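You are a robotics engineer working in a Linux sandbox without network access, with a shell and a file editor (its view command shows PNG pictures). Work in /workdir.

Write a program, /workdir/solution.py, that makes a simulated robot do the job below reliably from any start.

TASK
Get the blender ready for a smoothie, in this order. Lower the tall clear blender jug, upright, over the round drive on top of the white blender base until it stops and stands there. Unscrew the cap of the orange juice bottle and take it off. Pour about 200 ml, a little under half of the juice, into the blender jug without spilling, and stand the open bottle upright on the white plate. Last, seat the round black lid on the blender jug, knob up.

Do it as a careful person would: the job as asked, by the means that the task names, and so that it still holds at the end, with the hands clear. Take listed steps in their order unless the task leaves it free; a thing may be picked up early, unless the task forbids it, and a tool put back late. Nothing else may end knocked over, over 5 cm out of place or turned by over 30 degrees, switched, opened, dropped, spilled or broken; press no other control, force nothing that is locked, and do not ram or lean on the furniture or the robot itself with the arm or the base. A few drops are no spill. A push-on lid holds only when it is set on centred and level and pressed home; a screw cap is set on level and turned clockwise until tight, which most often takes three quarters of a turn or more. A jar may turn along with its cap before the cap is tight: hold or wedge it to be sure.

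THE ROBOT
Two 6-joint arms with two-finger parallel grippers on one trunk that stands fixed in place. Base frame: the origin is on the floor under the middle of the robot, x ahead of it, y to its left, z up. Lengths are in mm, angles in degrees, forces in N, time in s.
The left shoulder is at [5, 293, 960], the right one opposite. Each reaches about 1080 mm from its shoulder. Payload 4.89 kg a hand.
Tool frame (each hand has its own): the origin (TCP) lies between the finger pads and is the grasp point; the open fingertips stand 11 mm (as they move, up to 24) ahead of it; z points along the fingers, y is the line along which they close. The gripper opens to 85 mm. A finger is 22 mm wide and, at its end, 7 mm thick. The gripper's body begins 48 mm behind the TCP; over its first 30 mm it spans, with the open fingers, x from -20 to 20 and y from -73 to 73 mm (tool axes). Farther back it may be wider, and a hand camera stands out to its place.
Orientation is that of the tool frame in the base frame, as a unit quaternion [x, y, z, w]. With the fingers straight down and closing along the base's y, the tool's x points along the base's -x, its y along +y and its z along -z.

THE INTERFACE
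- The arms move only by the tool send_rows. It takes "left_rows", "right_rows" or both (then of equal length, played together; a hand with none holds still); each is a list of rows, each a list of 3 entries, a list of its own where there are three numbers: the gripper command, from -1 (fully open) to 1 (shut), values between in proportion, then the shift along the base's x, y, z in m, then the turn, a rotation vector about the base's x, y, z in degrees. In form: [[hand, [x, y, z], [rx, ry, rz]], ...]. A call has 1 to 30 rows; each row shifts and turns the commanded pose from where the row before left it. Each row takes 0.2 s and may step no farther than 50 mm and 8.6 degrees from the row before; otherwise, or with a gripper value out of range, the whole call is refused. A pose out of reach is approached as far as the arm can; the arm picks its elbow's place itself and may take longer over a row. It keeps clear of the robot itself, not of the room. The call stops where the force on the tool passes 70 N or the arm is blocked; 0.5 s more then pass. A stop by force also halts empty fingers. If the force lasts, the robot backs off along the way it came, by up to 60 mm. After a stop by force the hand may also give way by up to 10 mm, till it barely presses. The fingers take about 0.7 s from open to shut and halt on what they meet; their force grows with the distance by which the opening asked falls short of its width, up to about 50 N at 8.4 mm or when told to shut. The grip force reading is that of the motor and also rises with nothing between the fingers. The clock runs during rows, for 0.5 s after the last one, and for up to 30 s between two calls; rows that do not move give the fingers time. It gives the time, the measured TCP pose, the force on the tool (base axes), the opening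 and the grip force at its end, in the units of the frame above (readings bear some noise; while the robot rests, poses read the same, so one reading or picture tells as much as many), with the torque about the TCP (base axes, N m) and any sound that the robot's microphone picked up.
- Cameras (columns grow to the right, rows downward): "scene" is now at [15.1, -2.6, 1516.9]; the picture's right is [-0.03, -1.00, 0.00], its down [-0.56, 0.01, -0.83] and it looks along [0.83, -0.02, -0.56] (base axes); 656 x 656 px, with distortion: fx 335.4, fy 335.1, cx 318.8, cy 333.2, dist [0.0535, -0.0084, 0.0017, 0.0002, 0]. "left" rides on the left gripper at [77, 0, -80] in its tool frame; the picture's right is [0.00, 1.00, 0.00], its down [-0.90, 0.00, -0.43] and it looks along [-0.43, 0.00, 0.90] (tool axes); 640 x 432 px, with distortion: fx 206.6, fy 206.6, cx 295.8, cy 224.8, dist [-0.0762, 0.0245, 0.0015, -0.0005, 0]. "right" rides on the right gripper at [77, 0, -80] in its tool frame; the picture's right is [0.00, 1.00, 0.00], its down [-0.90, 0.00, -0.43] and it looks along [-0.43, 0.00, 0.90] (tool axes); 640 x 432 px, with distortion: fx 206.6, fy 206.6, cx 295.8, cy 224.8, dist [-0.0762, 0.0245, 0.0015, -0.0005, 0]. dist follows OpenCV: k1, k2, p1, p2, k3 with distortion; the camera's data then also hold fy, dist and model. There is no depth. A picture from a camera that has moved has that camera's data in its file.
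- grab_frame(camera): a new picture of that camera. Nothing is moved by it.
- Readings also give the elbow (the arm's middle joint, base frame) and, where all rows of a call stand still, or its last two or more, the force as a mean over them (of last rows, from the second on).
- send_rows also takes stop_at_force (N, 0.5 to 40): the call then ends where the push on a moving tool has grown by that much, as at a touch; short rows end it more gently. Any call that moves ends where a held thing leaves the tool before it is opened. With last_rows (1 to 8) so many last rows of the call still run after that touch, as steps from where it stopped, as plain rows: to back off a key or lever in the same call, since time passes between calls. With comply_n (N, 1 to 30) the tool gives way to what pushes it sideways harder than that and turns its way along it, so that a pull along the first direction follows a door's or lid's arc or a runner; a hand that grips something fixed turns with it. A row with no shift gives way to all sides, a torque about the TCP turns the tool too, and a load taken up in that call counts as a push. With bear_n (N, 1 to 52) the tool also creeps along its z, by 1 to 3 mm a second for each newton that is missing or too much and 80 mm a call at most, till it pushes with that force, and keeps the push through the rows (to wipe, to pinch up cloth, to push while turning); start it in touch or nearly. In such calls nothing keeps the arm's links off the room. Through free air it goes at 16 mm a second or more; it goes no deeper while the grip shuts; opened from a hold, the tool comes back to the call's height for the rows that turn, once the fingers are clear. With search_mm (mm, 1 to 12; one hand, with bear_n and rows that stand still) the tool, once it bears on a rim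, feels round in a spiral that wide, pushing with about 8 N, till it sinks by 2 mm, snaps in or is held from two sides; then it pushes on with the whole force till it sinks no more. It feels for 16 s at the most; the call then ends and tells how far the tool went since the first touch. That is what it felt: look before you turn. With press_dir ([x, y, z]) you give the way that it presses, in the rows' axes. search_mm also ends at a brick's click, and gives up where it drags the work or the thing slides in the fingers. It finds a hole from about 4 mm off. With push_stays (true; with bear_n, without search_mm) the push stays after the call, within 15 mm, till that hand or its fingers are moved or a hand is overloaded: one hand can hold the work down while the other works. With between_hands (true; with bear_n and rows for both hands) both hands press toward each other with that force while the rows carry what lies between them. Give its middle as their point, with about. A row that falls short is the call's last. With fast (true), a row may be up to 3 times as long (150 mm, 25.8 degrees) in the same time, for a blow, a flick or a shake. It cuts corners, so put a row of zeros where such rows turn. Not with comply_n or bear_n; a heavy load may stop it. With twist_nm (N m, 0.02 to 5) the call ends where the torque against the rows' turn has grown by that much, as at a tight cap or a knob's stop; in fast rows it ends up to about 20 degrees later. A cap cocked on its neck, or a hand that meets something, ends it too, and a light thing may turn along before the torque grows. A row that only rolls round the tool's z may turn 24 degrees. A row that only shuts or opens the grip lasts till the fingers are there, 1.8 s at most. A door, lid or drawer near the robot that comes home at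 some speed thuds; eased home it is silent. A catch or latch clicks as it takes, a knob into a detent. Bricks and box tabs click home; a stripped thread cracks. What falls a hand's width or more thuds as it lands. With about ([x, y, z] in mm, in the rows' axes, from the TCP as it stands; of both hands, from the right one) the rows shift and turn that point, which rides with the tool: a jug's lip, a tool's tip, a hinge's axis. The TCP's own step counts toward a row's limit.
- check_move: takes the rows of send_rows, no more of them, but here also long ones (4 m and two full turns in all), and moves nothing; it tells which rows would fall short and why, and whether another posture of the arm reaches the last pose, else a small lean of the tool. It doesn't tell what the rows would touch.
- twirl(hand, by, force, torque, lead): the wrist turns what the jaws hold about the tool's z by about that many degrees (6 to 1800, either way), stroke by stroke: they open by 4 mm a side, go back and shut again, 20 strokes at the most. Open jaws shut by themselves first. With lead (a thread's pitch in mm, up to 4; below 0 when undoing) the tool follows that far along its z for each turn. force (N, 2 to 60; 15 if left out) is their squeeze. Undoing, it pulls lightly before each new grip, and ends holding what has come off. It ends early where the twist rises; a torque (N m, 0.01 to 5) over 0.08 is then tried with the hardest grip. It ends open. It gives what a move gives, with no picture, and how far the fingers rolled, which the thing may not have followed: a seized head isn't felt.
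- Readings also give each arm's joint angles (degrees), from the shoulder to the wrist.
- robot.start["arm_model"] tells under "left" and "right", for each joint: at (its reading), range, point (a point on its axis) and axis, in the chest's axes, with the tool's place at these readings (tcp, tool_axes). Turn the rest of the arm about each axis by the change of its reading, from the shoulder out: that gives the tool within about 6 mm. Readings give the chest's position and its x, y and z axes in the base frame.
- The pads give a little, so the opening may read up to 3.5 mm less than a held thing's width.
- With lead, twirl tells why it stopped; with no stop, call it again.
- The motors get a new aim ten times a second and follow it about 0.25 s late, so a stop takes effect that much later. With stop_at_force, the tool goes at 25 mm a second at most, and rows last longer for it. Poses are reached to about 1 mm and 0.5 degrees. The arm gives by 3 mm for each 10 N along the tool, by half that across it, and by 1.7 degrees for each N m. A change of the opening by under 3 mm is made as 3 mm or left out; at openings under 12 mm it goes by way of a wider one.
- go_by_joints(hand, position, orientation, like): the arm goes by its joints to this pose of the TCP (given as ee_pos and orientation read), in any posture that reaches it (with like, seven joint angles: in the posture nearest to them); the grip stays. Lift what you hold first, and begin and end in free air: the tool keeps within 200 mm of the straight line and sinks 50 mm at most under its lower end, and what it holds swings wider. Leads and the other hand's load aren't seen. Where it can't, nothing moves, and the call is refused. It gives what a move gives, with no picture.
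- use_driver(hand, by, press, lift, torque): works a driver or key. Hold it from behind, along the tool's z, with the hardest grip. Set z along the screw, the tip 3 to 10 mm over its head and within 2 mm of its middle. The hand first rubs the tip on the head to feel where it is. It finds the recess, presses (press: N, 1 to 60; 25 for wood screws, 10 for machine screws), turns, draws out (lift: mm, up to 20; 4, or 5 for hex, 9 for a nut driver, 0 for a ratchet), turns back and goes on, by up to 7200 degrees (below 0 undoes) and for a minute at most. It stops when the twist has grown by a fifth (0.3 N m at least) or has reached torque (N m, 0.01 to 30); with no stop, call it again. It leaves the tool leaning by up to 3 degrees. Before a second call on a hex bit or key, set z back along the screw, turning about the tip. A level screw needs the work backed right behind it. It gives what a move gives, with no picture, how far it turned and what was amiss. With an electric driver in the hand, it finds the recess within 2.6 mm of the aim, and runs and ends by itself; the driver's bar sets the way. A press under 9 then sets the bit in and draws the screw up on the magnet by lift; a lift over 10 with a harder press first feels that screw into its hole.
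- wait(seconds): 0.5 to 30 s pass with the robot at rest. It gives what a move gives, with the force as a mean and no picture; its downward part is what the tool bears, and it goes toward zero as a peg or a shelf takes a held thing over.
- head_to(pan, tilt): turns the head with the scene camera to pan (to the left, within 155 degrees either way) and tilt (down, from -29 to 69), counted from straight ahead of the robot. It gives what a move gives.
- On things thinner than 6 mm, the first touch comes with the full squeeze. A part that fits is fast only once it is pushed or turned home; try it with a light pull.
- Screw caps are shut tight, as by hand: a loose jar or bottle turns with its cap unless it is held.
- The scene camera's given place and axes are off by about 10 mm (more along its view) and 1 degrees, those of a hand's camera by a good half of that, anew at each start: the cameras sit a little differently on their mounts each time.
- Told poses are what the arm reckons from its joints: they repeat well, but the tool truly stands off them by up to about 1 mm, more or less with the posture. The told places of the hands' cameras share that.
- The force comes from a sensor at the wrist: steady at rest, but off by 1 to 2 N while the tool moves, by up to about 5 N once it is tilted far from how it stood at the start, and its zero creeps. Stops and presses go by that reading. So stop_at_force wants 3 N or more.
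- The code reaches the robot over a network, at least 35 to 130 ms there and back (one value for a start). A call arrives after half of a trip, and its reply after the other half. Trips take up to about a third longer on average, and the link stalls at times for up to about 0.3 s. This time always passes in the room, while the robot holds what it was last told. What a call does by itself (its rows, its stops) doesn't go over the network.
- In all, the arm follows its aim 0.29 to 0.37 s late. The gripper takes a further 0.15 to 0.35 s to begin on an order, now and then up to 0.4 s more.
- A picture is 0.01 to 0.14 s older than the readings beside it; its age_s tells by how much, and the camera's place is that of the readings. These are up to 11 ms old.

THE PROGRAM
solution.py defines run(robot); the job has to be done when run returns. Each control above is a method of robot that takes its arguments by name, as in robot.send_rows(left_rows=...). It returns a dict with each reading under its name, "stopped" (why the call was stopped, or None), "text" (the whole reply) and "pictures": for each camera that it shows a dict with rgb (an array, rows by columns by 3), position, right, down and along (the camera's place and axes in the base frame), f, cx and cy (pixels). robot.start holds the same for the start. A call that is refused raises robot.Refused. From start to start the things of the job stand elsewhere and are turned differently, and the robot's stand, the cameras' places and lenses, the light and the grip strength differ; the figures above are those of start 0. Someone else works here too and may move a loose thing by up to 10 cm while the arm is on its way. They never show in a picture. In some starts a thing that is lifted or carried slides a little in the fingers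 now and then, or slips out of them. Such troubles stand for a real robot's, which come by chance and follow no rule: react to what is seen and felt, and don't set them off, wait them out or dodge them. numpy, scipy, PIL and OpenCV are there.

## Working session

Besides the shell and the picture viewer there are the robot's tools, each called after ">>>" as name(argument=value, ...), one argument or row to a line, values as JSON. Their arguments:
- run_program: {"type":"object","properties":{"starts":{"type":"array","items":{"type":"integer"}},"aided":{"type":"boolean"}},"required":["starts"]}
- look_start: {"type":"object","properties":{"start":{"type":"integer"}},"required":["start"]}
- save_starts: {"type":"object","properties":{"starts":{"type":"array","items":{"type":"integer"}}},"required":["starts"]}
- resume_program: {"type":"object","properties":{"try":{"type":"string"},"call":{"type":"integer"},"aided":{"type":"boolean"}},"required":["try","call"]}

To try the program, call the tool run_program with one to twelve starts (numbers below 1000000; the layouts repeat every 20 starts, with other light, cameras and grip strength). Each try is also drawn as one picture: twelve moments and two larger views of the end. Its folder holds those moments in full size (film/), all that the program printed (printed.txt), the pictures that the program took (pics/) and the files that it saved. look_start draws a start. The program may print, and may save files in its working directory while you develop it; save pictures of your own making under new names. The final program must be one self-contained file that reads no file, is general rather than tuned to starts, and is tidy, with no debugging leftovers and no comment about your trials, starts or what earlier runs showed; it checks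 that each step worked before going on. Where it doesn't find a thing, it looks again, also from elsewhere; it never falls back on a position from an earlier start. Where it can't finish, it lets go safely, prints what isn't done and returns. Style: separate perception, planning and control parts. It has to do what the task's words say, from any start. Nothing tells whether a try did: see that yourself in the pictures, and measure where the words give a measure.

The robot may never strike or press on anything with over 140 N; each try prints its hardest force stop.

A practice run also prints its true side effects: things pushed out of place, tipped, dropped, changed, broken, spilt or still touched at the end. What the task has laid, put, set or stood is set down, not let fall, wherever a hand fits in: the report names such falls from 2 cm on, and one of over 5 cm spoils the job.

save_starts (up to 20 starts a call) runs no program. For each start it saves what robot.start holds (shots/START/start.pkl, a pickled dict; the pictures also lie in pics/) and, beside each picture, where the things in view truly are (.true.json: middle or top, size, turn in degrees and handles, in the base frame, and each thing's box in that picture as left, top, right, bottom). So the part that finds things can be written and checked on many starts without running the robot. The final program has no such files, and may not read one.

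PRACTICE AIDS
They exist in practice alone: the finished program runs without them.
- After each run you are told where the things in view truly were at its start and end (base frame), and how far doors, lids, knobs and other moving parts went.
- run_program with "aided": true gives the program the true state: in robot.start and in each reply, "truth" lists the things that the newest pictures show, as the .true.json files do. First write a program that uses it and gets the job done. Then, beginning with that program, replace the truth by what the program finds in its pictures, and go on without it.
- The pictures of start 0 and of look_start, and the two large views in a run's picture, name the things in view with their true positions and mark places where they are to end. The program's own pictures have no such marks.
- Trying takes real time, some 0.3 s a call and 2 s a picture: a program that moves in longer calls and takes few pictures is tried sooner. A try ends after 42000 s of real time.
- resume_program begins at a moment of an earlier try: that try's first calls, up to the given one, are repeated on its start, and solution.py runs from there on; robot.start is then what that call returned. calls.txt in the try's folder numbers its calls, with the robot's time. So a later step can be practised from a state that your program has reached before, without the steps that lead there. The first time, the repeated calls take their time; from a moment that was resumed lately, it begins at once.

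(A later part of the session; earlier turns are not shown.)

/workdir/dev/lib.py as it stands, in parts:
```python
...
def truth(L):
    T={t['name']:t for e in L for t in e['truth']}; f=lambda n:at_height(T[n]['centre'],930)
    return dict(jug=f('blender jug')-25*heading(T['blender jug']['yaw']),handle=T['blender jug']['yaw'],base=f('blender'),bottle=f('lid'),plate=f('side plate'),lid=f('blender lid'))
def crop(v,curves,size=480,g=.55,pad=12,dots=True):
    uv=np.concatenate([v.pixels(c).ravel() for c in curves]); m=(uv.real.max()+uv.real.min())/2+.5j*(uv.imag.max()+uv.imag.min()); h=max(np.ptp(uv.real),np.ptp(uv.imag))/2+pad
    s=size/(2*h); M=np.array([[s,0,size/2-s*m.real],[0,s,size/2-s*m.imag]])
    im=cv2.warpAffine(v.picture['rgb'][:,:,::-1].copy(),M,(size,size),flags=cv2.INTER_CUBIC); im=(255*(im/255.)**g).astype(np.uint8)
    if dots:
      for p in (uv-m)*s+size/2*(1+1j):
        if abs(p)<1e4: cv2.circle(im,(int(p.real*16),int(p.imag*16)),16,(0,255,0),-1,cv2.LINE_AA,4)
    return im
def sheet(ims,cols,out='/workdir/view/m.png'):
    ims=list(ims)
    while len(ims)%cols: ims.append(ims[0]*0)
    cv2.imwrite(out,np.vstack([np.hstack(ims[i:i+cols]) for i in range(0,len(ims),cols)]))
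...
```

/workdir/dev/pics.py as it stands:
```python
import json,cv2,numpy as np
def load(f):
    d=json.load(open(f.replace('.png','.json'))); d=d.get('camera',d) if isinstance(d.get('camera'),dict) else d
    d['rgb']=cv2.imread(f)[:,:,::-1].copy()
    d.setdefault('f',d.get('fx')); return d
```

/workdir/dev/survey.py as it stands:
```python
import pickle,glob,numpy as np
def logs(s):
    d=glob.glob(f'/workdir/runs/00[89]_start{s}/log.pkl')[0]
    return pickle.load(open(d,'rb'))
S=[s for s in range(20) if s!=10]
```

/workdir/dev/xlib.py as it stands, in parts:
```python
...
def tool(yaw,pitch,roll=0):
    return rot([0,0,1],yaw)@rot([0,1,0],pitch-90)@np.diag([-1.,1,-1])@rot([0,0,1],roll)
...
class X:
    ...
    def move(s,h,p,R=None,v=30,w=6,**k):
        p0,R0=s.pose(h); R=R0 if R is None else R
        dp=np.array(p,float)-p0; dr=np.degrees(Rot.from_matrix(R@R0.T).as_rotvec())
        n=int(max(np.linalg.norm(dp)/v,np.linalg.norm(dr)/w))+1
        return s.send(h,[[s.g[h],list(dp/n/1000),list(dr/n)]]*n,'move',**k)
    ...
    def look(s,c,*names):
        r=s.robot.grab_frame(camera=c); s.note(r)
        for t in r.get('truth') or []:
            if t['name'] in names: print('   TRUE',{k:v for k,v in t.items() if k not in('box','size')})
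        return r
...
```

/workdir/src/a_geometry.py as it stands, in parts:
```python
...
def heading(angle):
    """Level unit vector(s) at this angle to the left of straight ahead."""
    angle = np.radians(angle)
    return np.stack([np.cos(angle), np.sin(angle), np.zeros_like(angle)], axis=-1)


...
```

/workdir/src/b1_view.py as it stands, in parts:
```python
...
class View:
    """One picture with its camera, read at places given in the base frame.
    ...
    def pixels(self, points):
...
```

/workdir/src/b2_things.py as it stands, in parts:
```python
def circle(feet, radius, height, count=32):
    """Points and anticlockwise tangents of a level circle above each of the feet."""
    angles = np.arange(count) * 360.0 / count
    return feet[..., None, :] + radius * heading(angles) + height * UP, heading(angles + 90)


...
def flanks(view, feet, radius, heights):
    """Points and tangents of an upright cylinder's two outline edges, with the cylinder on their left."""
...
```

```bash
cd /workdir/dev; python3 - <<'EOF'
from lib import *
R=pickle.load(open('rooms.pkl','rb'))
for s in S:
    T=truth(logs(s)); print(s,R[s].p[:2] if hasattr(R[s],'p') else R[s],{k:(np.round(v[:2]).astype(int).tolist() if k!='handle' else v) for k,v in T.items()})
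EOF
```

```text
0 (np.float64(0.0), np.float64(460.0), np.float64(-586.0), {'blender jug': {'name': 'blender jug', 'centre': [523.0, 62.0, 1033.0], 'size': [190.0, 136.0, 205.0], 'yaw': 92.0, 'tilt': 0, 'foot_top_z': [930.0, 1135.0], 'handles': [[520.0, 145.0, 1057.0]], 'box': [368, 218, 473, 306]}, 'blender': {'name': 'blender', 'centre': [853.0, 101.0, 1005.0], 'size': [170.0, 170.0, 150.0], 'yaw': -81.0, 'tilt': 0, 'foot_top_z': [930.0, 1080.0], 'box': [362, 302, 419, 371]}, 'orange juice bottle': {'name': 'orange juice bottle', 'centre': [509.0, -180.0, 1029.0], 'size': [72.0, 72.0, 198.0], 'yaw': -76.0, 'tilt': 0, 'foot_top_z': [930.0, 1128.0], 'box': [296, 218, 329, 271]}, 'side plate': {'name': 'side plate', 'centre': [582.0, -455.0, 940.0], 'size': [200.0, 197.0, 20.0], 'yaw': 169.0, 'tilt': 0, 'foot_top_z': [930.0, 950.0], 'box': [177, 222, 247, 279]}, 'blender lid': {'name': 'blender lid', 'centre': [544.0, 395.0, 949.0], 'size': [148.0, 144.0, 39.0], 'yaw': 156.0, 'tilt': 0, 'foot_top_z': [930.0, 969.0], 'handles': [[544.0, 395.0, 963.0]], 'box': [481, 221, 540, 267]}, 'lid': {'name': 'lid', 'centre': [509.0, -180.0, 1123.0], 'size': [40.0, 40.0, 16.0], 'yaw': -77.0, 'tilt': 0, 'foot_top_z': [1115.0, 1131.0], 'box': [304, 265, 325, 287]}}) {'jug': [524, 37], 'handle': 92.0, 'base': [853, 101], 'bottle': [509, -180], 'plate': [582, -455], 'lid': [544, 395]}
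1 (np.float64(1.0), np.float64(470.0), np.float64(-624.0), {'blender jug': {'name': 'blender jug', 'centre': [578.0, 99.0, 1033.0], 'size': [190.0, 136.0, 205.0], 'yaw': 84.0, 'tilt': 0, 'foot_top_z': [930.0, 1135.0], 'handles': [[587.0, 182.0, 1057.0]], 'box': [365, 228, 465, 315]}, 'blender': {'name': 'blender', 'centre': [770.0, -20.0, 1005.0], 'size': [170.0, 170.0, 150.0], 'yaw': -90.0, 'tilt': 0, 'foot_top_z': [930.0, 1080.0], 'box': [319, 279, 382, 352]}, 'orange juice bottle': {'name': 'orange juice bottle', 'centre': [539.0, -70.0, 1029.0], 'size': [72.0, 72.0, 198.0], 'yaw': -109.0, 'tilt': 0, 'foot_top_z': [930.0, 1128.0], 'box': [322, 222, 361, 281]}, 'side plate': {'name': 'side plate', 'centre': [557.0, -381.0, 940.0], 'size': [200.0, 197.0, 20.0], 'yaw': 80.0, 'tilt': 0, 'foot_top_z': [930.0, 950.0], 'box': [184, 210, 257, 273]}, 'blender lid': {'name': 'blender lid', 'centre': [541.0, 410.0, 949.0], 'size': [148.0, 144.0, 39.0], 'yaw': -113.0, 'tilt': 0, 'foot_top_z': [930.0, 969.0], 'handles': [[541.0, 410.0, 963.0]], 'box': [479, 210, 539, 259]}, 'lid': {'name': 'lid', 'centre': [539.0, -70.0, 1123.0], 'size': [40.0, 40.0, 16.0], 'yaw': -109.0, 'tilt': 0, 'foot_top_z': [1115.0, 1131.0], 'box': [340, 272, 362, 293]}}) {'jug': [575, 74], 'handle': 84.0, 'base': [770, -20], 'bottle': [539, -70], 'plate': [557, -381], 'lid': [541, 410]}
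2 (np.float64(0.0), np.float64(512.0), np.float64(-554.0), {'blender jug': {'name': 'blender jug', 'centre': [596.0, 136.0, 1033.0], 'size': [190.0, 136.0, 205.0], 'yaw': -2.0, 'tilt': 0, 'foot_top_z': [930.0, 1135.0], 'handles': [[679.0, 133.0, 1057.0]], 'box': [426, 218, 556, 316]}, 'blender': {'name': 'blender', 'centre': [815.0, -14.0, 1005.0], 'size': [170.0, 170.0, 150.0], 'yaw': -74.0, 'tilt': 0, 'foot_top_z': [930.0, 1080.0], 'box': [352, 286, 405, 357]}, 'orange juice bottle': {'name': 'orange juice bottle', 'centre': [595.0, -5.0, 1029.0], 'size': [72.0, 72.0, 198.0], 'yaw': -85.0, 'tilt': 0, 'foot_top_z': [930.0, 1128.0], 'box': [383, 232, 440, 293]}, 'side plate': {'name': 'side plate', 'centre': [648.0, -330.0, 940.0], 'size': [200.0, 197.0, 20.0], 'yaw': 2.0, 'tilt': 0, 'foot_top_z': [930.0, 950.0], 'box': [244, 231, 315, 289]}, 'blender lid': {'name': 'blender lid', 'centre': [589.0, 369.0, 949.0], 'size': [148.0, 144.0, 39.0], 'yaw': -18.0, 'tilt': 0, 'foot_top_z': [930.0, 969.0], 'handles': [[589.0, 369.0, 963.0]], 'box': [497, 220, 558, 267]}, 'lid': {'name': 'lid', 'centre': [595.0, -5.0, 1123.0], 'size': [40.0, 40.0, 16.0], 'yaw': -85.0, 'tilt': 0, 'foot_top_z': [1115.0, 1131.0], 'box': [424, 281, 448, 301]}}) {'jug': [571, 137], 'handle': -2.0, 'base': [815, -14], 'bottle': [595, -5], 'plate': [648, -330], 'lid': [589, 369]}
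3 (np.float64(-1.0), np.float64(510.0), np.float64(-554.0), {'blender jug': {'name': 'blender jug', 'centre': [609.0, 146.0, 1033.0], 'size': [190.0, 136.0, 205.0], 'yaw': -114.0, 'tilt': 0, 'foot_top_z': [930.0, 1135.0], 'handles': [[575.0, 70.0, 1057.0]], 'box': [434, 228, 565, 322]}, 'blender': {'name': 'blender', 'centre': [820.0, -20.0, 1005.0], 'size': [170.0, 170.0, 150.0], 'yaw': -90.0, 'tilt': 0, 'foot_top_z': [930.0, 1080.0], 'box': [352, 280, 415, 352]}, 'orange juice bottle': {'name': 'orange juice bottle', 'centre': [612.0, -45.0, 1029.0], 'size': [72.0, 72.0, 198.0], 'yaw': 109.0, 'tilt': 0, 'foot_top_z': [930.0, 1128.0], 'box': [369, 233, 420, 274]}, 'side plate': {'name': 'side plate', 'centre': [615.0, -368.0, 940.0], 'size': [200.0, 197.0, 20.0], 'yaw': -82.0, 'tilt': 0, 'foot_top_z': [930.0, 950.0], 'box': [230, 215, 303, 278]}, 'blender lid': {'name': 'blender lid', 'centre': [597.0, 391.0, 949.0], 'size': [148.0, 144.0, 39.0], 'yaw': 65.0, 'tilt': 0, 'foot_top_z': [930.0, 969.0], 'handles': [[597.0, 391.0, 963.0]], 'box': [505, 215, 569, 262]}, 'lid': {'name': 'lid', 'centre': [612.0, -45.0, 1123.0], 'size': [40.0, 40.0, 16.0], 'yaw': 109.0, 'tilt': 0, 'foot_top_z': [1115.0, 1131.0]}}) {'jug': [619, 169], 'handle': -114.0, 'base': [820, -20], 'bottle': [612, -45], 'plate': [615, -368], 'lid': [597, 391]}
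4 (np.float64(0.5), np.float64(474.0), np.float64(-612.0), {'blender jug': {'name': 'blender jug', 'centre': [580.0, 145.0, 1033.0], 'size': [190.0, 136.0, 205.0], 'yaw': 90.0, 'tilt': 0, 'foot_top_z': [930.0, 1135.0], 'handles': [[580.0, 228.0, 1057.0]], 'box': [364, 222, 462, 306]}, 'blender': {'name': 'blender', 'centre': [884.0, 95.0, 1005.0], 'size': [170.0, 170.0, 150.0], 'yaw': -92.0, 'tilt': 0, 'foot_top_z': [930.0, 1080.0], 'box': [337, 296, 396, 365]}, 'orange juice bottle': {'name': 'orange juice bottle', 'centre': [564.0, -41.0, 1029.0], 'size': [72.0, 72.0, 198.0], 'yaw': -162.0, 'tilt': 0, 'foot_top_z': [930.0, 1128.0], 'box': [316, 224, 352, 277]}, 'side plate': {'name': 'side plate', 'centre': [577.0, -352.0, 940.0], 'size': [200.0, 197.0, 20.0], 'yaw': 5.0, 'tilt': 0, 'foot_top_z': [930.0, 950.0], 'box': [182, 210, 254, 272]}, 'blender lid': {'name': 'blender lid', 'centre': [542.0, 421.0, 949.0], 'size': [148.0, 144.0, 39.0], 'yaw': 94.0, 'tilt': 0, 'foot_top_z': [930.0, 969.0], 'handles': [[542.0, 421.0, 963.0]], 'box': [462, 202, 516, 251]}, 'lid': {'name': 'lid', 'centre': [564.0, -41.0, 1123.0], 'size': [40.0, 40.0, 16.0], 'yaw': -162.0, 'tilt': 0, 'foot_top_z': [1115.0, 1131.0], 'box': [331, 268, 353, 289]}}) {'jug': [580, 120], 'handle': 90.0, 'base': [884, 95], 'bottle': [564, -41], 'plate': [577, -352], 'lid': [542, 421]}
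5 (np.float64(-1.0), np.float64(480.0), np.float64(-562.0), {'blender jug': {'name': 'blender jug', 'centre': [561.0, 215.0, 1033.0], 'size': [190.0, 136.0, 205.0], 'yaw': 174.0, 'tilt': 0, 'foot_top_z': [930.0, 1135.0], 'handles': [[478.0, 223.0, 1057.0]], 'box': [383, 211, 487, 309]}, 'blender': {'name': 'blender', 'centre': [734.0, -52.0, 1005.0], 'size': [170.0, 170.0, 150.0], 'yaw': -93.0, 'tilt': 0, 'foot_top_z': [930.0, 1080.0], 'box': [279, 258, 340, 334]}, 'orange juice bottle': {'name': 'orange juice bottle', 'centre': [524.0, -12.0, 1029.0], 'size': [72.0, 72.0, 198.0], 'yaw': -167.0, 'tilt': 0, 'foot_top_z': [930.0, 1128.0], 'box': [311, 204, 351, 258]}, 'side plate': {'name': 'side plate', 'centre': [563.0, -368.0, 940.0], 'size': [200.0, 197.0, 20.0], 'yaw': -73.0, 'tilt': 0, 'foot_top_z': [930.0, 950.0], 'box': [152, 197, 227, 265]}, 'blender lid': {'name': 'blender lid', 'centre': [567.0, 414.0, 949.0], 'size': [148.0, 144.0, 39.0], 'yaw': 174.0, 'tilt': 0, 'foot_top_z': [930.0, 969.0], 'handles': [[567.0, 414.0, 963.0]], 'box': [449, 207, 504, 256]}, 'lid': {'name': 'lid', 'centre': [524.0, -12.0, 1123.0], 'size': [40.0, 40.0, 16.0], 'yaw': -167.0, 'tilt': 0, 'foot_top_z': [1115.0, 1131.0], 'box': [328, 247, 351, 271]}, 'blender speed dial': {'name': 'blender speed dial', 'centre': [641.0, -47.0, 1015.0], 'handles': [[642.0, -47.0, 1015.0]], 'moves': 'turns', 'axis': [1.0, -0.05, -0.06], 'pivot': [653.0, -48.0, 1014.0], 'now': 0.0, 'shut_open': [0.0, 120.0], 'box': [305, 264, 318, 280]}, 'blender drive': {'name': 'blender drive', 'centre': [734.0, -52.0, 1076.0], 'moves': 'turns', 'axis': [0.0, 0.0, 1.0], 'pivot': [734.0, -52.0, 1081.0], 'now': 0.0, 'shut_open': [0.0, 180.0], 'box': [305, 315, 317, 324]}}) {'jug': [586, 212], 'handle': 174.0, 'base': [734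, -52], 'bottle': [524, -12], 'plate': [563, -368], 'lid': [567, 414]}
6 (np.float64(0.0), np.float64(482.0), np.float64(-590.0), {'blender jug': {'name': 'blender jug', 'centre': [545.0, 68.0, 1033.0], 'size': [190.0, 136.0, 205.0], 'yaw': -85.0, 'tilt': 0, 'foot_top_z': [930.0, 1135.0], 'handles': [[552.0, -15.0, 1057.0]], 'box': [353, 212, 451, 296]}, 'blender': {'name': 'blender', 'centre': [770.0, -20.0, 1005.0], 'size': [170.0, 170.0, 150.0], 'yaw': -90.0, 'tilt': 0, 'foot_top_z': [930.0, 1080.0], 'box': [315, 269, 370, 335]}, 'orange juice bottle': {'name': 'orange juice bottle', 'centre': [531.0, -121.0, 1029.0], 'size': [72.0, 72.0, 198.0], 'yaw': 144.0, 'tilt': 0, 'foot_top_z': [930.0, 1128.0], 'box': [301, 214, 332, 260]}, 'side plate': {'name': 'side plate', 'centre': [565.0, -318.0, 940.0], 'size': [200.0, 197.0, 20.0], 'yaw': 94.0, 'tilt': 0, 'foot_top_z': [930.0, 950.0], 'box': [214, 207, 280, 266]}, 'blender lid': {'name': 'blender lid', 'centre': [545.0, 372.0, 949.0], 'size': [148.0, 144.0, 39.0], 'yaw': 131.0, 'tilt': 0, 'foot_top_z': [930.0, 969.0], 'handles': [[545.0, 372.0, 963.0]], 'box': [449, 207, 501, 252]}, 'lid': {'name': 'lid', 'centre': [531.0, -121.0, 1123.0], 'size': [40.0, 40.0, 16.0], 'yaw': 143.0, 'tilt': 0, 'foot_top_z': [1115.0, 1131.0], 'box': [310, 254, 329, 273]}}) {'jug': [543, 93], 'handle': -85.0, 'base': [770, -20], 'bottle': [531, -121], 'plate': [565, -318], 'lid': [545, 372]}
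7 (np.float64(0.0), np.float64(438.0), np.float64(-662.0), {'blender jug': {'name': 'blender jug', 'centre': [494.0, 86.0, 1033.0], 'size': [190.0, 136.0, 205.0], 'yaw': -80.0, 'tilt': 0, 'foot_top_z': [930.0, 1135.0], 'handles': [[509.0, 5.0, 1057.0]], 'box': [376, 199, 485, 285]}, 'blender': {'name': 'blender', 'centre': [826.0, 50.0, 1005.0], 'size': [170.0, 170.0, 150.0], 'yaw': -80.0, 'tilt': 0, 'foot_top_z': [930.0, 1080.0], 'box': [343, 285, 393, 350]}, 'orange juice bottle': {'name': 'orange juice bottle', 'centre': [456.0, -249.0, 1029.0], 'size': [72.0, 72.0, 198.0], 'yaw': 95.0, 'tilt': 0, 'foot_top_z': [930.0, 1128.0], 'box': [259, 192, 293, 238]}, 'side plate': {'name': 'side plate', 'centre': [534.0, -479.0, 940.0], 'size': [200.0, 197.0, 20.0], 'yaw': 15.0, 'tilt': 0, 'foot_top_z': [930.0, 950.0], 'box': [168, 199, 236, 260]}, 'blender lid': {'name': 'blender lid', 'centre': [516.0, 347.0, 949.0], 'size': [148.0, 144.0, 39.0], 'yaw': -74.0, 'tilt': 0, 'foot_top_z': [930.0, 969.0], 'handles': [[516.0, 347.0, 963.0]], 'box': [457, 203, 509, 250]}, 'lid': {'name': 'lid', 'centre': [456.0, -249.0, 1123.0], 'size': [40.0, 40.0, 16.0], 'yaw': 95.0, 'tilt': 0, 'foot_top_z': [1115.0, 1131.0], 'box': [262, 228, 283, 250]}}) {'jug': [490, 111], 'handle': -80.0, 'base': [826, 50], 'bottle': [456, -249], 'plate': [534, -479], 'lid': [516, 347]}
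8 (np.float64(-1.0), np.float64(404.0), np.float64(-618.0), {'blender jug': {'name': 'blender jug', 'centre': [530.0, 95.0, 1033.0], 'size': [190.0, 136.0, 205.0], 'yaw': 90.0, 'tilt': 0, 'foot_top_z': [930.0, 1135.0], 'handles': [[530.0, 178.0, 1057.0]], 'box': [355, 208, 460, 297]}, 'blender': {'name': 'blender', 'centre': [720.0, -70.0, 1005.0], 'size': [170.0, 170.0, 150.0], 'yaw': -90.0, 'tilt': 0, 'foot_top_z': [930.0, 1080.0], 'box': [292, 262, 353, 337]}, 'orange juice bottle': {'name': 'orange juice bottle', 'centre': [511.0, -107.0, 1029.0], 'size': [72.0, 72.0, 198.0], 'yaw': 176.0, 'tilt': 0, 'foot_top_z': [930.0, 1128.0], 'box': [296, 207, 331, 263]}, 'side plate': {'name': 'side plate', 'centre': [501.0, -475.0, 940.0], 'size': [200.0, 197.0, 20.0], 'yaw': 98.0, 'tilt': 0, 'foot_top_z': [930.0, 950.0], 'box': [128, 181, 205, 252]}, 'blender lid': {'name': 'blender lid', 'centre': [505.0, 364.0, 949.0], 'size': [148.0, 144.0, 39.0], 'yaw': -136.0, 'tilt': 0, 'foot_top_z': [930.0, 969.0], 'handles': [[505.0, 364.0, 963.0]], 'box': [456, 194, 516, 245]}, 'lid': {'name': 'lid', 'centre': [511.0, -107.0, 1123.0], 'size': [40.0, 40.0, 16.0], 'yaw': 176.0, 'tilt': 0, 'foot_top_z': [1115.0, 1131.0], 'box': [304, 253, 328, 277]}, 'blender speed dial': {'name': 'blender speed dial', 'centre': [627.0, -70.0, 1015.0], 'handles': [[628.0, -70.0, 1015.0]], 'moves': 'turns', 'axis': [1.0, 0.0, -0.06], 'pivot': [639.0, -70.0, 1014.0], 'now': 0.0, 'shut_open': [0.0, 120.0], 'box': [318, 271, 331, 284]}}) {'jug': [530, 70], 'handle': 90.0, 'base': [720, -70], 'bottle': [511, -107], 'plate': [501, -475], 'lid': [505, 364]}
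9 (np.float64(0.0), np.float64(422.0), np.float64(-626.0), {'blender jug': {'name': 'blender jug', 'centre': [512.0, 49.0, 1033.0], 'size': [190.0, 136.0, 205.0], 'yaw': 7.0, 'tilt': 0, 'foot_top_z': [930.0, 1135.0], 'handles': [[594.0, 60.0, 1057.0]], 'box': [366, 204, 465, 296]}, 'blender': {'name': 'blender', 'centre': [720.0, -101.0, 1005.0], 'size': [170.0, 170.0, 150.0], 'yaw': -96.0, 'tilt': 0, 'foot_top_z': [930.0, 1080.0], 'box': [300, 269, 360, 342]}, 'orange juice bottle': {'name': 'orange juice bottle', 'centre': [460.0, -98.0, 1029.0], 'size': [72.0, 72.0, 198.0], 'yaw': 6.0, 'tilt': 0, 'foot_top_z': [930.0, 1128.0], 'box': [321, 200, 361, 252]}, 'side plate': {'name': 'side plate', 'centre': [541.0, -390.0, 940.0], 'size': [200.0, 197.0, 20.0], 'yaw': -92.0, 'tilt': 0, 'foot_top_z': [930.0, 950.0], 'box': [190, 209, 263, 273]}, 'blender lid': {'name': 'blender lid', 'centre': [501.0, 325.0, 949.0], 'size': [148.0, 144.0, 39.0], 'yaw': -70.0, 'tilt': 0, 'foot_top_z': [930.0, 969.0], 'handles': [[501.0, 325.0, 963.0]], 'box': [455, 203, 512, 252]}, 'lid': {'name': 'lid', 'centre': [460.0, -98.0, 1123.0], 'size': [40.0, 40.0, 16.0], 'yaw': 6.0, 'tilt': 0, 'foot_top_z': [1115.0, 1131.0], 'box': [340, 241, 364, 264]}}) {'jug': [487, 46], 'handle': 7.0, 'base': [720, -101], 'bottle': [460, -98], 'plate': [541, -390], 'lid': [501, 325]}
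11 (np.float64(0.5), np.float64(458.0), np.float64(-586.0), {'blender jug': {'name': 'blender jug', 'centre': [565.0, 48.0, 1033.0], 'size': [190.0, 136.0, 205.0], 'yaw': -8.0, 'tilt': 0, 'foot_top_z': [930.0, 1135.0], 'handles': [[647.0, 36.0, 1057.0]], 'box': [357, 217, 451, 306]}, 'blender': {'name': 'blender', 'centre': [770.0, -20.0, 1005.0], 'size': [170.0, 170.0, 150.0], 'yaw': -90.0, 'tilt': 0, 'foot_top_z': [930.0, 1080.0], 'box': [315, 278, 378, 352]}, 'orange juice bottle': {'name': 'orange juice bottle', 'centre': [535.0, -111.0, 1029.0], 'size': [72.0, 72.0, 198.0], 'yaw': 27.0, 'tilt': 0, 'foot_top_z': [930.0, 1128.0], 'box': [305, 220, 341, 277]}, 'side plate': {'name': 'side plate', 'centre': [562.0, -354.0, 940.0], 'size': [200.0, 197.0, 20.0], 'yaw': -104.0, 'tilt': 0, 'foot_top_z': [930.0, 950.0], 'box': [191, 208, 265, 273]}, 'blender lid': {'name': 'blender lid', 'centre': [536.0, 328.0, 949.0], 'size': [148.0, 144.0, 39.0], 'yaw': -81.0, 'tilt': 0, 'foot_top_z': [930.0, 969.0], 'handles': [[536.0, 328.0, 963.0]], 'box': [448, 211, 504, 259]}, 'lid': {'name': 'lid', 'centre': [535.0, -111.0, 1123.0], 'size': [40.0, 40.0, 16.0], 'yaw': 27.0, 'tilt': 0, 'foot_top_z': [1115.0, 1131.0], 'box': [317, 268, 339, 290]}}) {'jug': [540, 51], 'handle': -8.0, 'base': [770, -20], 'bottle': [535, -111], 'plate': [562, -354], 'lid': [536, 328]}
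12 (np.float64(0.5), np.float64(460.0), np.float64(-616.0), {'blender jug': {'name': 'blender jug', 'centre': [580.0, 95.0, 1033.0], 'size': [190.0, 136.0, 205.0], 'yaw': 90.0, 'tilt': 0, 'foot_top_z': [930.0, 1135.0], 'handles': [[580.0, 178.0, 1057.0]], 'box': [357, 228, 449, 312]}, 'blender': {'name': 'blender', 'centre': [760.0, -20.0, 1005.0], 'size': [170.0, 170.0, 150.0], 'yaw': -82.0, 'tilt': 0, 'foot_top_z': [930.0, 1080.0], 'box': [315, 271, 374, 341]}, 'orange juice bottle': {'name': 'orange juice bottle', 'centre': [520.0, -237.0, 1029.0], 'size': [72.0, 72.0, 198.0], 'yaw': 132.0, 'tilt': 0, 'foot_top_z': [930.0, 1128.0], 'box': [250, 214, 284, 264]}, 'side plate': {'name': 'side plate', 'centre': [573.0, -478.0, 940.0], 'size': [200.0, 197.0, 20.0], 'yaw': -101.0, 'tilt': 0, 'foot_top_z': [930.0, 950.0], 'box': [156, 213, 225, 273]}, 'blender lid': {'name': 'blender lid', 'centre': [566.0, 365.0, 949.0], 'size': [148.0, 144.0, 39.0], 'yaw': 115.0, 'tilt': 0, 'foot_top_z': [930.0, 969.0], 'handles': [[566.0, 365.0, 963.0]], 'box': [448, 218, 500, 262]}, 'lid': {'name': 'lid', 'centre': [520.0, -237.0, 1123.0], 'size': [40.0, 40.0, 16.0], 'yaw': 132.0, 'tilt': 0, 'foot_top_z': [1115.0, 1131.0], 'box': [251, 257, 272, 277]}}) {'jug': [580, 70], 'handle': 90.0, 'base': [760, -20], 'bottle': [520, -237], 'plate': [573, -478], 'lid': [566, 365]}
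13 (np.float64(0.5), np.float64(474.0), np.float64(-650.0), {'blender jug': {'name': 'blender jug', 'centre': [580.0, 95.0, 1033.0], 'size': [190.0, 136.0, 205.0], 'yaw': 90.0, 'tilt': 0, 'foot_top_z': [930.0, 1135.0], 'handles': [[580.0, 178.0, 1057.0]], 'box': [361, 230, 460, 319]}, 'blender': {'name': 'blender', 'centre': [766.0, 9.0, 1005.0], 'size': [170.0, 170.0, 150.0], 'yaw': -101.0, 'tilt': 0, 'foot_top_z': [930.0, 1080.0], 'box': [325, 277, 386, 349]}, 'orange juice bottle': {'name': 'orange juice bottle', 'centre': [514.0, -62.0, 1029.0], 'size': [72.0, 72.0, 198.0], 'yaw': 73.0, 'tilt': 0, 'foot_top_z': [930.0, 1128.0], 'box': [322, 212, 363, 267]}, 'side plate': {'name': 'side plate', 'centre': [575.0, -374.0, 940.0], 'size': [200.0, 197.0, 20.0], 'yaw': -112.0, 'tilt': 0, 'foot_top_z': [930.0, 950.0], 'box': [185, 213, 257, 275]}, 'blender lid': {'name': 'blender lid', 'centre': [560.0, 275.0, 949.0], 'size': [148.0, 144.0, 39.0], 'yaw': 90.0, 'tilt': 0, 'foot_top_z': [930.0, 969.0], 'handles': [[560.0, 275.0, 963.0]], 'box': [427, 217, 483, 265]}, 'lid': {'name': 'lid', 'centre': [514.0, -62.0, 1123.0], 'size': [40.0, 40.0, 16.0], 'yaw': 73.0, 'tilt': 0, 'foot_top_z': [1115.0, 1131.0], 'box': [340, 259, 364, 281]}}) {'jug': [580, 70], 'handle': 90.0, 'base': [766, 9], 'bottle': [514, -62], 'plate': [575, -374], 'lid': [560, 275]}
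14 (np.float64(-1.0), np.float64(486.0), np.float64(-564.0), {'blender jug': {'name': 'blender jug', 'centre': [561.0, 127.0, 1033.0], 'size': [190.0, 136.0, 205.0], 'yaw': -72.0, 'tilt': 0, 'foot_top_z': [930.0, 1135.0], 'handles': [[587.0, 48.0, 1057.0]], 'box': [349, 208, 448, 294]}, 'blender': {'name': 'blender', 'centre': [770.0, -20.0, 1005.0], 'size': [170.0, 170.0, 150.0], 'yaw': -90.0, 'tilt': 0, 'foot_top_z': [930.0, 1080.0], 'box': [295, 264, 350, 332]}, 'orange juice bottle': {'name': 'orange juice bottle', 'centre': [588.0, -80.0, 1029.0], 'size': [72.0, 72.0, 198.0], 'yaw': -123.0, 'tilt': 0, 'foot_top_z': [930.0, 1128.0], 'box': [290, 225, 319, 275]}, 'side plate': {'name': 'side plate', 'centre': [577.0, -319.0, 940.0], 'size': [200.0, 197.0, 20.0], 'yaw': 4.0, 'tilt': 0, 'foot_top_z': [930.0, 950.0], 'box': [188, 202, 256, 262]}, 'blender lid': {'name': 'blender lid', 'centre': [557.0, 401.0, 949.0], 'size': [148.0, 144.0, 39.0], 'yaw': -136.0, 'tilt': 0, 'foot_top_z': [930.0, 969.0], 'handles': [[557.0, 401.0, 963.0]], 'box': [438, 206, 489, 251]}, 'lid': {'name': 'lid', 'centre': [588.0, -80.0, 1123.0], 'size': [40.0, 40.0, 16.0], 'yaw': -123.0, 'tilt': 0, 'foot_top_z': [1115.0, 1131.0], 'box': [296, 268, 315, 287]}}) {'jug': [553, 151], 'handle': -72.0, 'base': [770, -20], 'bottle': [588, -80], 'plate': [577, -319], 'lid': [557, 401]}
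15 (np.float64(-0.5), np.float64(476.0), np.float64(-574.0), {'blender jug': {'name': 'blender jug', 'centre': [582.0, 181.0, 1033.0], 'size': [190.0, 136.0, 205.0], 'yaw': 85.0, 'tilt': 0, 'foot_top_z': [930.0, 1135.0], 'handles': [[590.0, 264.0, 1057.0]], 'box': [390, 233, 498, 329]}, 'blender': {'name': 'blender', 'centre': [770.0, -20.0, 1005.0], 'size': [170.0, 170.0, 150.0], 'yaw': -90.0, 'tilt': 0, 'foot_top_z': [930.0, 1080.0], 'box': [314, 281, 377, 355]}, 'orange juice bottle': {'name': 'orange juice bottle', 'centre': [572.0, -138.0, 1029.0], 'size': [72.0, 72.0, 198.0], 'yaw': -19.0, 'tilt': 0, 'foot_top_z': [930.0, 1128.0], 'box': [291, 235, 324, 292]}, 'side plate': {'name': 'side plate', 'centre': [589.0, -410.0, 940.0], 'size': [200.0, 197.0, 20.0], 'yaw': 87.0, 'tilt': 0, 'foot_top_z': [930.0, 950.0], 'box': [170, 219, 242, 280]}, 'blender lid': {'name': 'blender lid', 'centre': [538.0, 437.0, 949.0], 'size': [148.0, 144.0, 39.0], 'yaw': -90.0, 'tilt': 0, 'foot_top_z': [930.0, 969.0], 'handles': [[538.0, 437.0, 963.0]], 'box': [485, 214, 547, 263]}, 'lid': {'name': 'lid', 'centre': [572.0, -138.0, 1123.0], 'size': [40.0, 40.0, 16.0], 'yaw': -19.0, 'tilt': 0, 'foot_top_z': [1115.0, 1131.0], 'box': [298, 286, 319, 308]}}) {'jug': [580, 156], 'handle': 85.0, 'base': [770, -20], 'bottle': [572, -138], 'plate': [589, -410], 'lid': [538, 437]}
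16 (np.float64(1.0), np.float64(408.0), np.float64(-568.0), {'blender jug': {'name': 'blender jug', 'centre': [509.0, 76.0, 1033.0], 'size': [190.0, 136.0, 205.0], 'yaw': 4.0, 'tilt': 0, 'foot_top_z': [930.0, 1135.0], 'handles': [[592.0, 82.0, 1057.0]], 'box': [375, 198, 483, 297]}, 'blender': {'name': 'blender', 'centre': [875.0, 96.0, 1005.0], 'size': [170.0, 170.0, 150.0], 'yaw': 160.0, 'tilt': 0, 'foot_top_z': [930.0, 1080.0], 'box': [353, 304, 407, 373]}, 'orange juice bottle': {'name': 'orange juice bottle', 'centre': [496.0, -147.0, 1029.0], 'size': [72.0, 72.0, 198.0], 'yaw': -126.0, 'tilt': 0, 'foot_top_z': [930.0, 1128.0], 'box': [298, 208, 333, 261]}, 'side plate': {'name': 'side plate', 'centre': [512.0, -327.0, 940.0], 'size': [200.0, 197.0, 20.0], 'yaw': -99.0, 'tilt': 0, 'foot_top_z': [930.0, 950.0], 'box': [204, 192, 280, 261]}, 'blender lid': {'name': 'blender lid', 'centre': [495.0, 328.0, 949.0], 'size': [148.0, 144.0, 39.0], 'yaw': 106.0, 'tilt': 0, 'foot_top_z': [930.0, 969.0], 'handles': [[495.0, 328.0, 963.0]], 'box': [459, 197, 518, 248]}, 'lid': {'name': 'lid', 'centre': [496.0, -147.0, 1123.0], 'size': [40.0, 40.0, 16.0], 'yaw': -126.0, 'tilt': 0, 'foot_top_z': [1115.0, 1131.0], 'box': [308, 254, 331, 277]}}) {'jug': [484, 74], 'handle': 4.0, 'base': [875, 96], 'bottle': [496, -147], 'plate': [512, -327], 'lid': [495, 328]}
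17 (np.float64(0.0), np.float64(466.0), np.float64(-572.0), {'blender jug': {'name': 'blender jug', 'centre': [570.0, 81.0, 1033.0], 'size': [190.0, 136.0, 205.0], 'yaw': 69.0, 'tilt': 0, 'foot_top_z': [930.0, 1135.0], 'handles': [[600.0, 158.0, 1057.0]], 'box': [358, 226, 452, 315]}, 'blender': {'name': 'blender', 'centre': [825.0, 94.0, 1005.0], 'size': [170.0, 170.0, 150.0], 'yaw': -86.0, 'tilt': 0, 'foot_top_z': [930.0, 1080.0], 'box': [349, 294, 408, 366]}, 'orange juice bottle': {'name': 'orange juice bottle', 'centre': [505.0, -131.0, 1029.0], 'size': [72.0, 72.0, 198.0], 'yaw': 169.0, 'tilt': 0, 'foot_top_z': [930.0, 1128.0], 'box': [297, 212, 332, 265]}, 'side plate': {'name': 'side plate', 'centre': [567.0, -323.0, 940.0], 'size': [200.0, 197.0, 20.0], 'yaw': 84.0, 'tilt': 0, 'foot_top_z': [930.0, 950.0], 'box': [202, 213, 276, 278]}, 'blender lid': {'name': 'blender lid', 'centre': [535.0, 346.0, 949.0], 'size': [148.0, 144.0, 39.0], 'yaw': -16.0, 'tilt': 0, 'foot_top_z': [930.0, 969.0], 'handles': [[535.0, 346.0, 963.0]], 'box': [455, 211, 513, 260]}, 'lid': {'name': 'lid', 'centre': [505.0, -131.0, 1123.0], 'size': [40.0, 40.0, 16.0], 'yaw': 169.0, 'tilt': 0, 'foot_top_z': [1115.0, 1131.0], 'box': [306, 258, 329, 281]}}) {'jug': [561, 58], 'handle': 69.0, 'base': [825, 94], 'bottle': [505, -131], 'plate': [567, -323], 'lid': [535, 346]}
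18 (np.float64(-0.5), np.float64(410.0), np.float64(-578.0), {'blender jug': {'name': 'blender jug', 'centre': [503.0, 91.0, 1033.0], 'size': [190.0, 136.0, 205.0], 'yaw': 47.0, 'tilt': 0, 'foot_top_z': [930.0, 1135.0], 'handles': [[560.0, 152.0, 1057.0]], 'box': [366, 194, 462, 282]}, 'blender': {'name': 'blender', 'centre': [720.0, -20.0, 1005.0], 'size': [170.0, 170.0, 150.0], 'yaw': -90.0, 'tilt': 0, 'foot_top_z': [930.0, 1080.0], 'box': [317, 260, 378, 333]}, 'orange juice bottle': {'name': 'orange juice bottle', 'centre': [506.0, -124.0, 1029.0], 'size': [72.0, 72.0, 198.0], 'yaw': 115.0, 'tilt': 0, 'foot_top_z': [930.0, 1128.0], 'box': [301, 207, 333, 257]}, 'side plate': {'name': 'side plate', 'centre': [522.0, -372.0, 940.0], 'size': [200.0, 197.0, 20.0], 'yaw': 96.0, 'tilt': 0, 'foot_top_z': [930.0, 950.0], 'box': [187, 192, 259, 258]}, 'blender lid': {'name': 'blender lid', 'centre': [507.0, 362.0, 949.0], 'size': [148.0, 144.0, 39.0], 'yaw': 171.0, 'tilt': 0, 'foot_top_z': [930.0, 969.0], 'handles': [[507.0, 362.0, 963.0]], 'box': [458, 197, 514, 245]}, 'lid': {'name': 'lid', 'centre': [506.0, -124.0, 1123.0], 'size': [40.0, 40.0, 16.0], 'yaw': 115.0, 'tilt': 0, 'foot_top_z': [1115.0, 1131.0], 'box': [309, 248, 331, 270]}, 'blender speed dial': {'name': 'blender speed dial', 'centre': [627.0, -20.0, 1015.0], 'handles': [[628.0, -20.0, 1015.0]], 'moves': 'turns', 'axis': [1.0, 0.0, -0.06], 'pivot': [639.0, -20.0, 1014.0], 'now': 0.0, 'shut_open': [0.0, 120.0], 'box': [345, 265, 359, 281]}}) {'jug': [486, 73], 'handle': 47.0, 'base': [720, -20], 'bottle': [506, -124], 'plate': [522, -372], 'lid': [507, 362]}
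19 (np.float64(-0.5), np.float64(512.0), np.float64(-570.0), {'blender jug': {'name': 'blender jug', 'centre': [591.0, 124.0, 1033.0], 'size': [190.0, 136.0, 205.0], 'yaw': 95.0, 'tilt': 0, 'foot_top_z': [930.0, 1135.0], 'handles': [[584.0, 207.0, 1057.0]], 'box': [407, 225, 525, 321]}, 'blender': {'name': 'blender', 'centre': [814.0, -71.0, 1005.0], 'size': [170.0, 170.0, 150.0], 'yaw': -99.0, 'tilt': 0, 'foot_top_z': [930.0, 1080.0], 'box': [330, 283, 376, 356]}, 'orange juice bottle': {'name': 'orange juice bottle', 'centre': [612.0, -63.0, 1029.0], 'size': [72.0, 72.0, 198.0], 'yaw': -73.0, 'tilt': 0, 'foot_top_z': [930.0, 1128.0], 'box': [356, 238, 407, 291]}, 'side plate': {'name': 'side plate', 'centre': [639.0, -347.0, 940.0], 'size': [200.0, 197.0, 20.0], 'yaw': -10.0, 'tilt': 0, 'foot_top_z': [930.0, 950.0], 'box': [231, 228, 304, 288]}, 'blender lid': {'name': 'blender lid', 'centre': [610.0, 366.0, 949.0], 'size': [148.0, 144.0, 39.0], 'yaw': -95.0, 'tilt': 0, 'foot_top_z': [930.0, 969.0], 'handles': [[610.0, 366.0, 963.0]], 'box': [487, 226, 545, 270]}, 'lid': {'name': 'lid', 'centre': [612.0, -63.0, 1123.0], 'size': [40.0, 40.0, 16.0], 'yaw': -73.0, 'tilt': 0, 'foot_top_z': [1115.0, 1131.0], 'box': [392, 288, 412, 308]}}) {'jug': [593, 99], 'handle': 95.0, 'base': [814, -71], 'bottle': [612, -63], 'plate': [639, -347], 'lid': [610, 366]}
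```

```bash
cd /workdir/dev; python3 - <<'EOF'
from lib import *
R=pickle.load(open('rooms.pkl','rb'))
D={}
for s in S:
    T=truth(logs(s)); T['room']=np.array([R[s][1],R[s][2],0.]); D[s]=T
pickle.dump(D,open('layouts.pkl','wb'))
EOF
cd ..; cat > dev/e8.py <<'EOF'
X.say=lambda s,h,t:None
def run(robot):
    x=X(robot); L='left'; J=np.array([543,93,0.])
    x.move(L,(420,93,1250),tool(0,50))
    for z in (1120,1070,1030):
        x.move(L,J+[-95,0,z],tool(5,20)); x.look(L)
    x.move(L,(420,93,1250),tool(0,50))
EOF
cat dev/xlib.py dev/e8.py > solution.py
```

```text
(no output)
```

>>> run_program(
  starts=[6],
  aided=true,
)

```text
start 6: the program ran to its end; ended at 9 s after 8 calls; force stops 0; side effects: none; picture: runs/012_start6/film.png
truly, at the start (base frame, mm): blender jug middle [545.0, 68.0, 1033.0], turned -85.0 degrees; blender middle [770.0, -20.0, 1005.0], turned -90.0 degrees; orange juice bottle middle [531.0, -121.0, 1029.0], turned 144.0 degrees; side plate middle [565.0, -318.0, 940.0], turned 94.0 degrees; blender lid middle [545.0, 372.0, 949.0], turned 131.0 degrees; lid middle [531.0, -121.0, 1123.0], turned 143.0 degrees
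truly, at the end (base frame, mm): blender jug middle [548.0, 136.0, 1033.0], turned -87.0 degrees; blender middle [770.0, -20.0, 1005.0], turned -90.0 degrees; orange juice bottle middle [531.0, -121.0, 1029.0], turned 144.0 degrees; side plate middle [565.0, -318.0, 940.0], turned 94.0 degrees; blender lid middle [545.0, 372.0, 949.0], turned 131.0 degrees; lid middle [531.0, -121.0, 1123.0], turned 143.0 degrees; blender speed dial middle [677.0, -20.0, 1015.0], turned to 0.0 degrees (shut 0.0, open 120.0); blender drive middle [770.0, -20.0, 1076.0], turned to 0.0 degrees (shut 0.0, open 180.0); sandwich press switch middle [669.0, 260.0, 958.0], turned to -7.0 degrees (shut -7.0, open 7.0)
truly, parts that move: blender speed dial turns from 0 (shut) to 120 (open) degrees: 0 at the start, 0 to 0 on the way, 0 at the end; blender drive turns from 0 (shut) to 180 (open) degrees: 0 at the start, 0 to 0 on the way, 0 at the end; sandwich press switch turns from -7 (shut) to 7 (open) degrees: -7 at the start, -7 to -7 on the way, -7 at the end; sandwich press plate turns from 0 (shut) to 100 (open) degrees: -0 at the start, -0 to -0 on the way, -0 at the end
```

```bash
cd /workdir; python3 - <<'EOF'
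import cv2,glob,numpy as np
fs=[f for f in sorted(glob.glob('/workdir/runs/012_start6/pics/*left.png'))][-3:]
ims=[cv2.resize(cv2.imread(f)[20:420,180:540][::-1,::-1],None,fx=1.8,fy=1.8,interpolation=cv2.INTER_CUBIC) for f in fs]
cv2.imwrite('/workdir/view/m.png',(255*(np.hstack(ims)/255.)**.7).astype(np.uint8))
EOF
cat runs/012_start6/calls.txt
```

```text
1 2.1 s send_rows
2 4.0 s send_rows
3 4.1 s grab_frame
4 5.2 s send_rows
5 5.3 s grab_frame
6 6.4 s send_rows
7 6.5 s grab_frame
8 8.8 s send_rows
```

View /workdir/view/m.png

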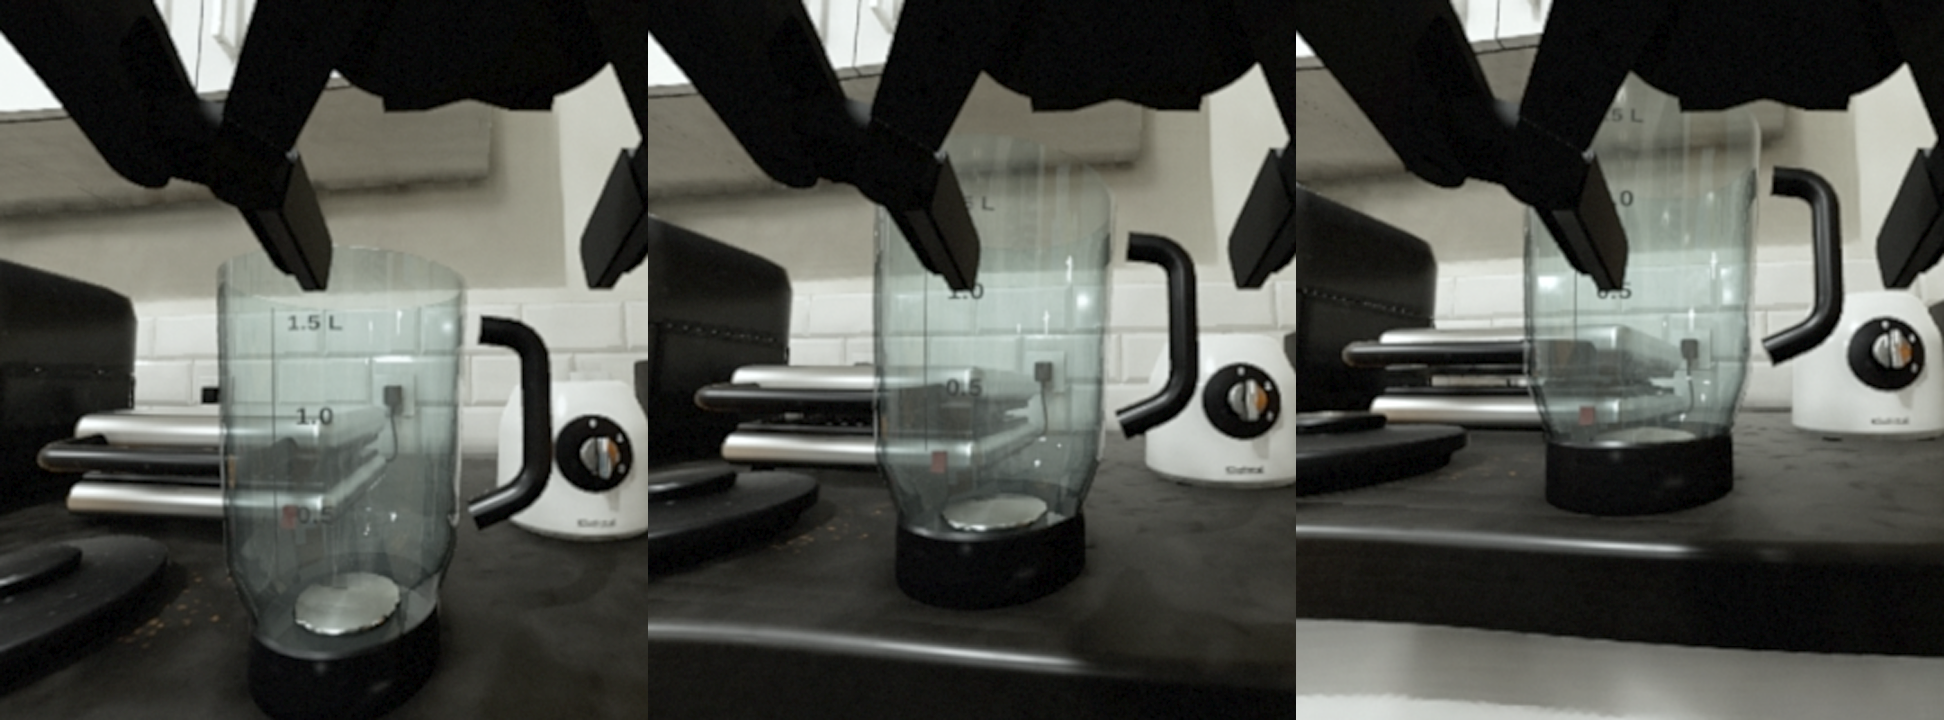

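```bash
cd /workdir/dev; cat > t_scale.py <<'EOF'
from lib import *
from pics import load
M=pickle.load(open('/workdir/dev/mounts.pkl','rb'))
fs=sorted(glob.glob('/workdir/runs/012_start6/pics/*left.png'))[-3:]
vs=[View(load(f),M[6,'left']) for f in fs]
foot=np.array([548,136,930.])-25*heading(-87.)
px=lambda x,y:(539.2-x/1.8)+1j*(419.2-y/1.8)
obs={'1.5':[(0,px(314,322))],'1.0':[(0,px(314,416)),(1,px(317,291))],'0.5':[(0,px(315,516)),(1,px(316,387)),(2,px(317,291))]}
for k,o in obs.items():
    def f(q):
        e=np.array([vs[i].pixels(foot+q[0]*heading(q[1])+q[2]*UP)-p for i,p in o]); return np.r_[e.real,e.imag,(q[0]-67)*.2]
    r=optimize.least_squares(f,[66,180,100]); print(k,r.x,np.abs(r.fun).max())
# outline radius by height
v=vs[1]
ims=[]
prof=[(24,44),(31,48),(40,53),(50,57),(60,60),(70,62.5),(85,64),(120,66),(165,67.5),(206,68.5)]
for v in vs:
    ims.append(crop(v,[flanks(v,foot,r,[h])[0] for h,r in prof]+[circle(foot,50,31,24)[0],circle(foot,50,0,24)[0],circle(foot,29.5,29,16)[0]],size=640,g=.6))
sheet([i[::-1,::-1] for i in ims],3)
EOF
python3 t_scale.py
```

```text
1.5 [ 67.   186.6  175.66] 1.7053025658242404e-13
1.0 [ 67.01 187.14 137.4 ] 0.0906632055641694
0.5 [ 66.   187.38  97.48] 0.5222468702392007
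```

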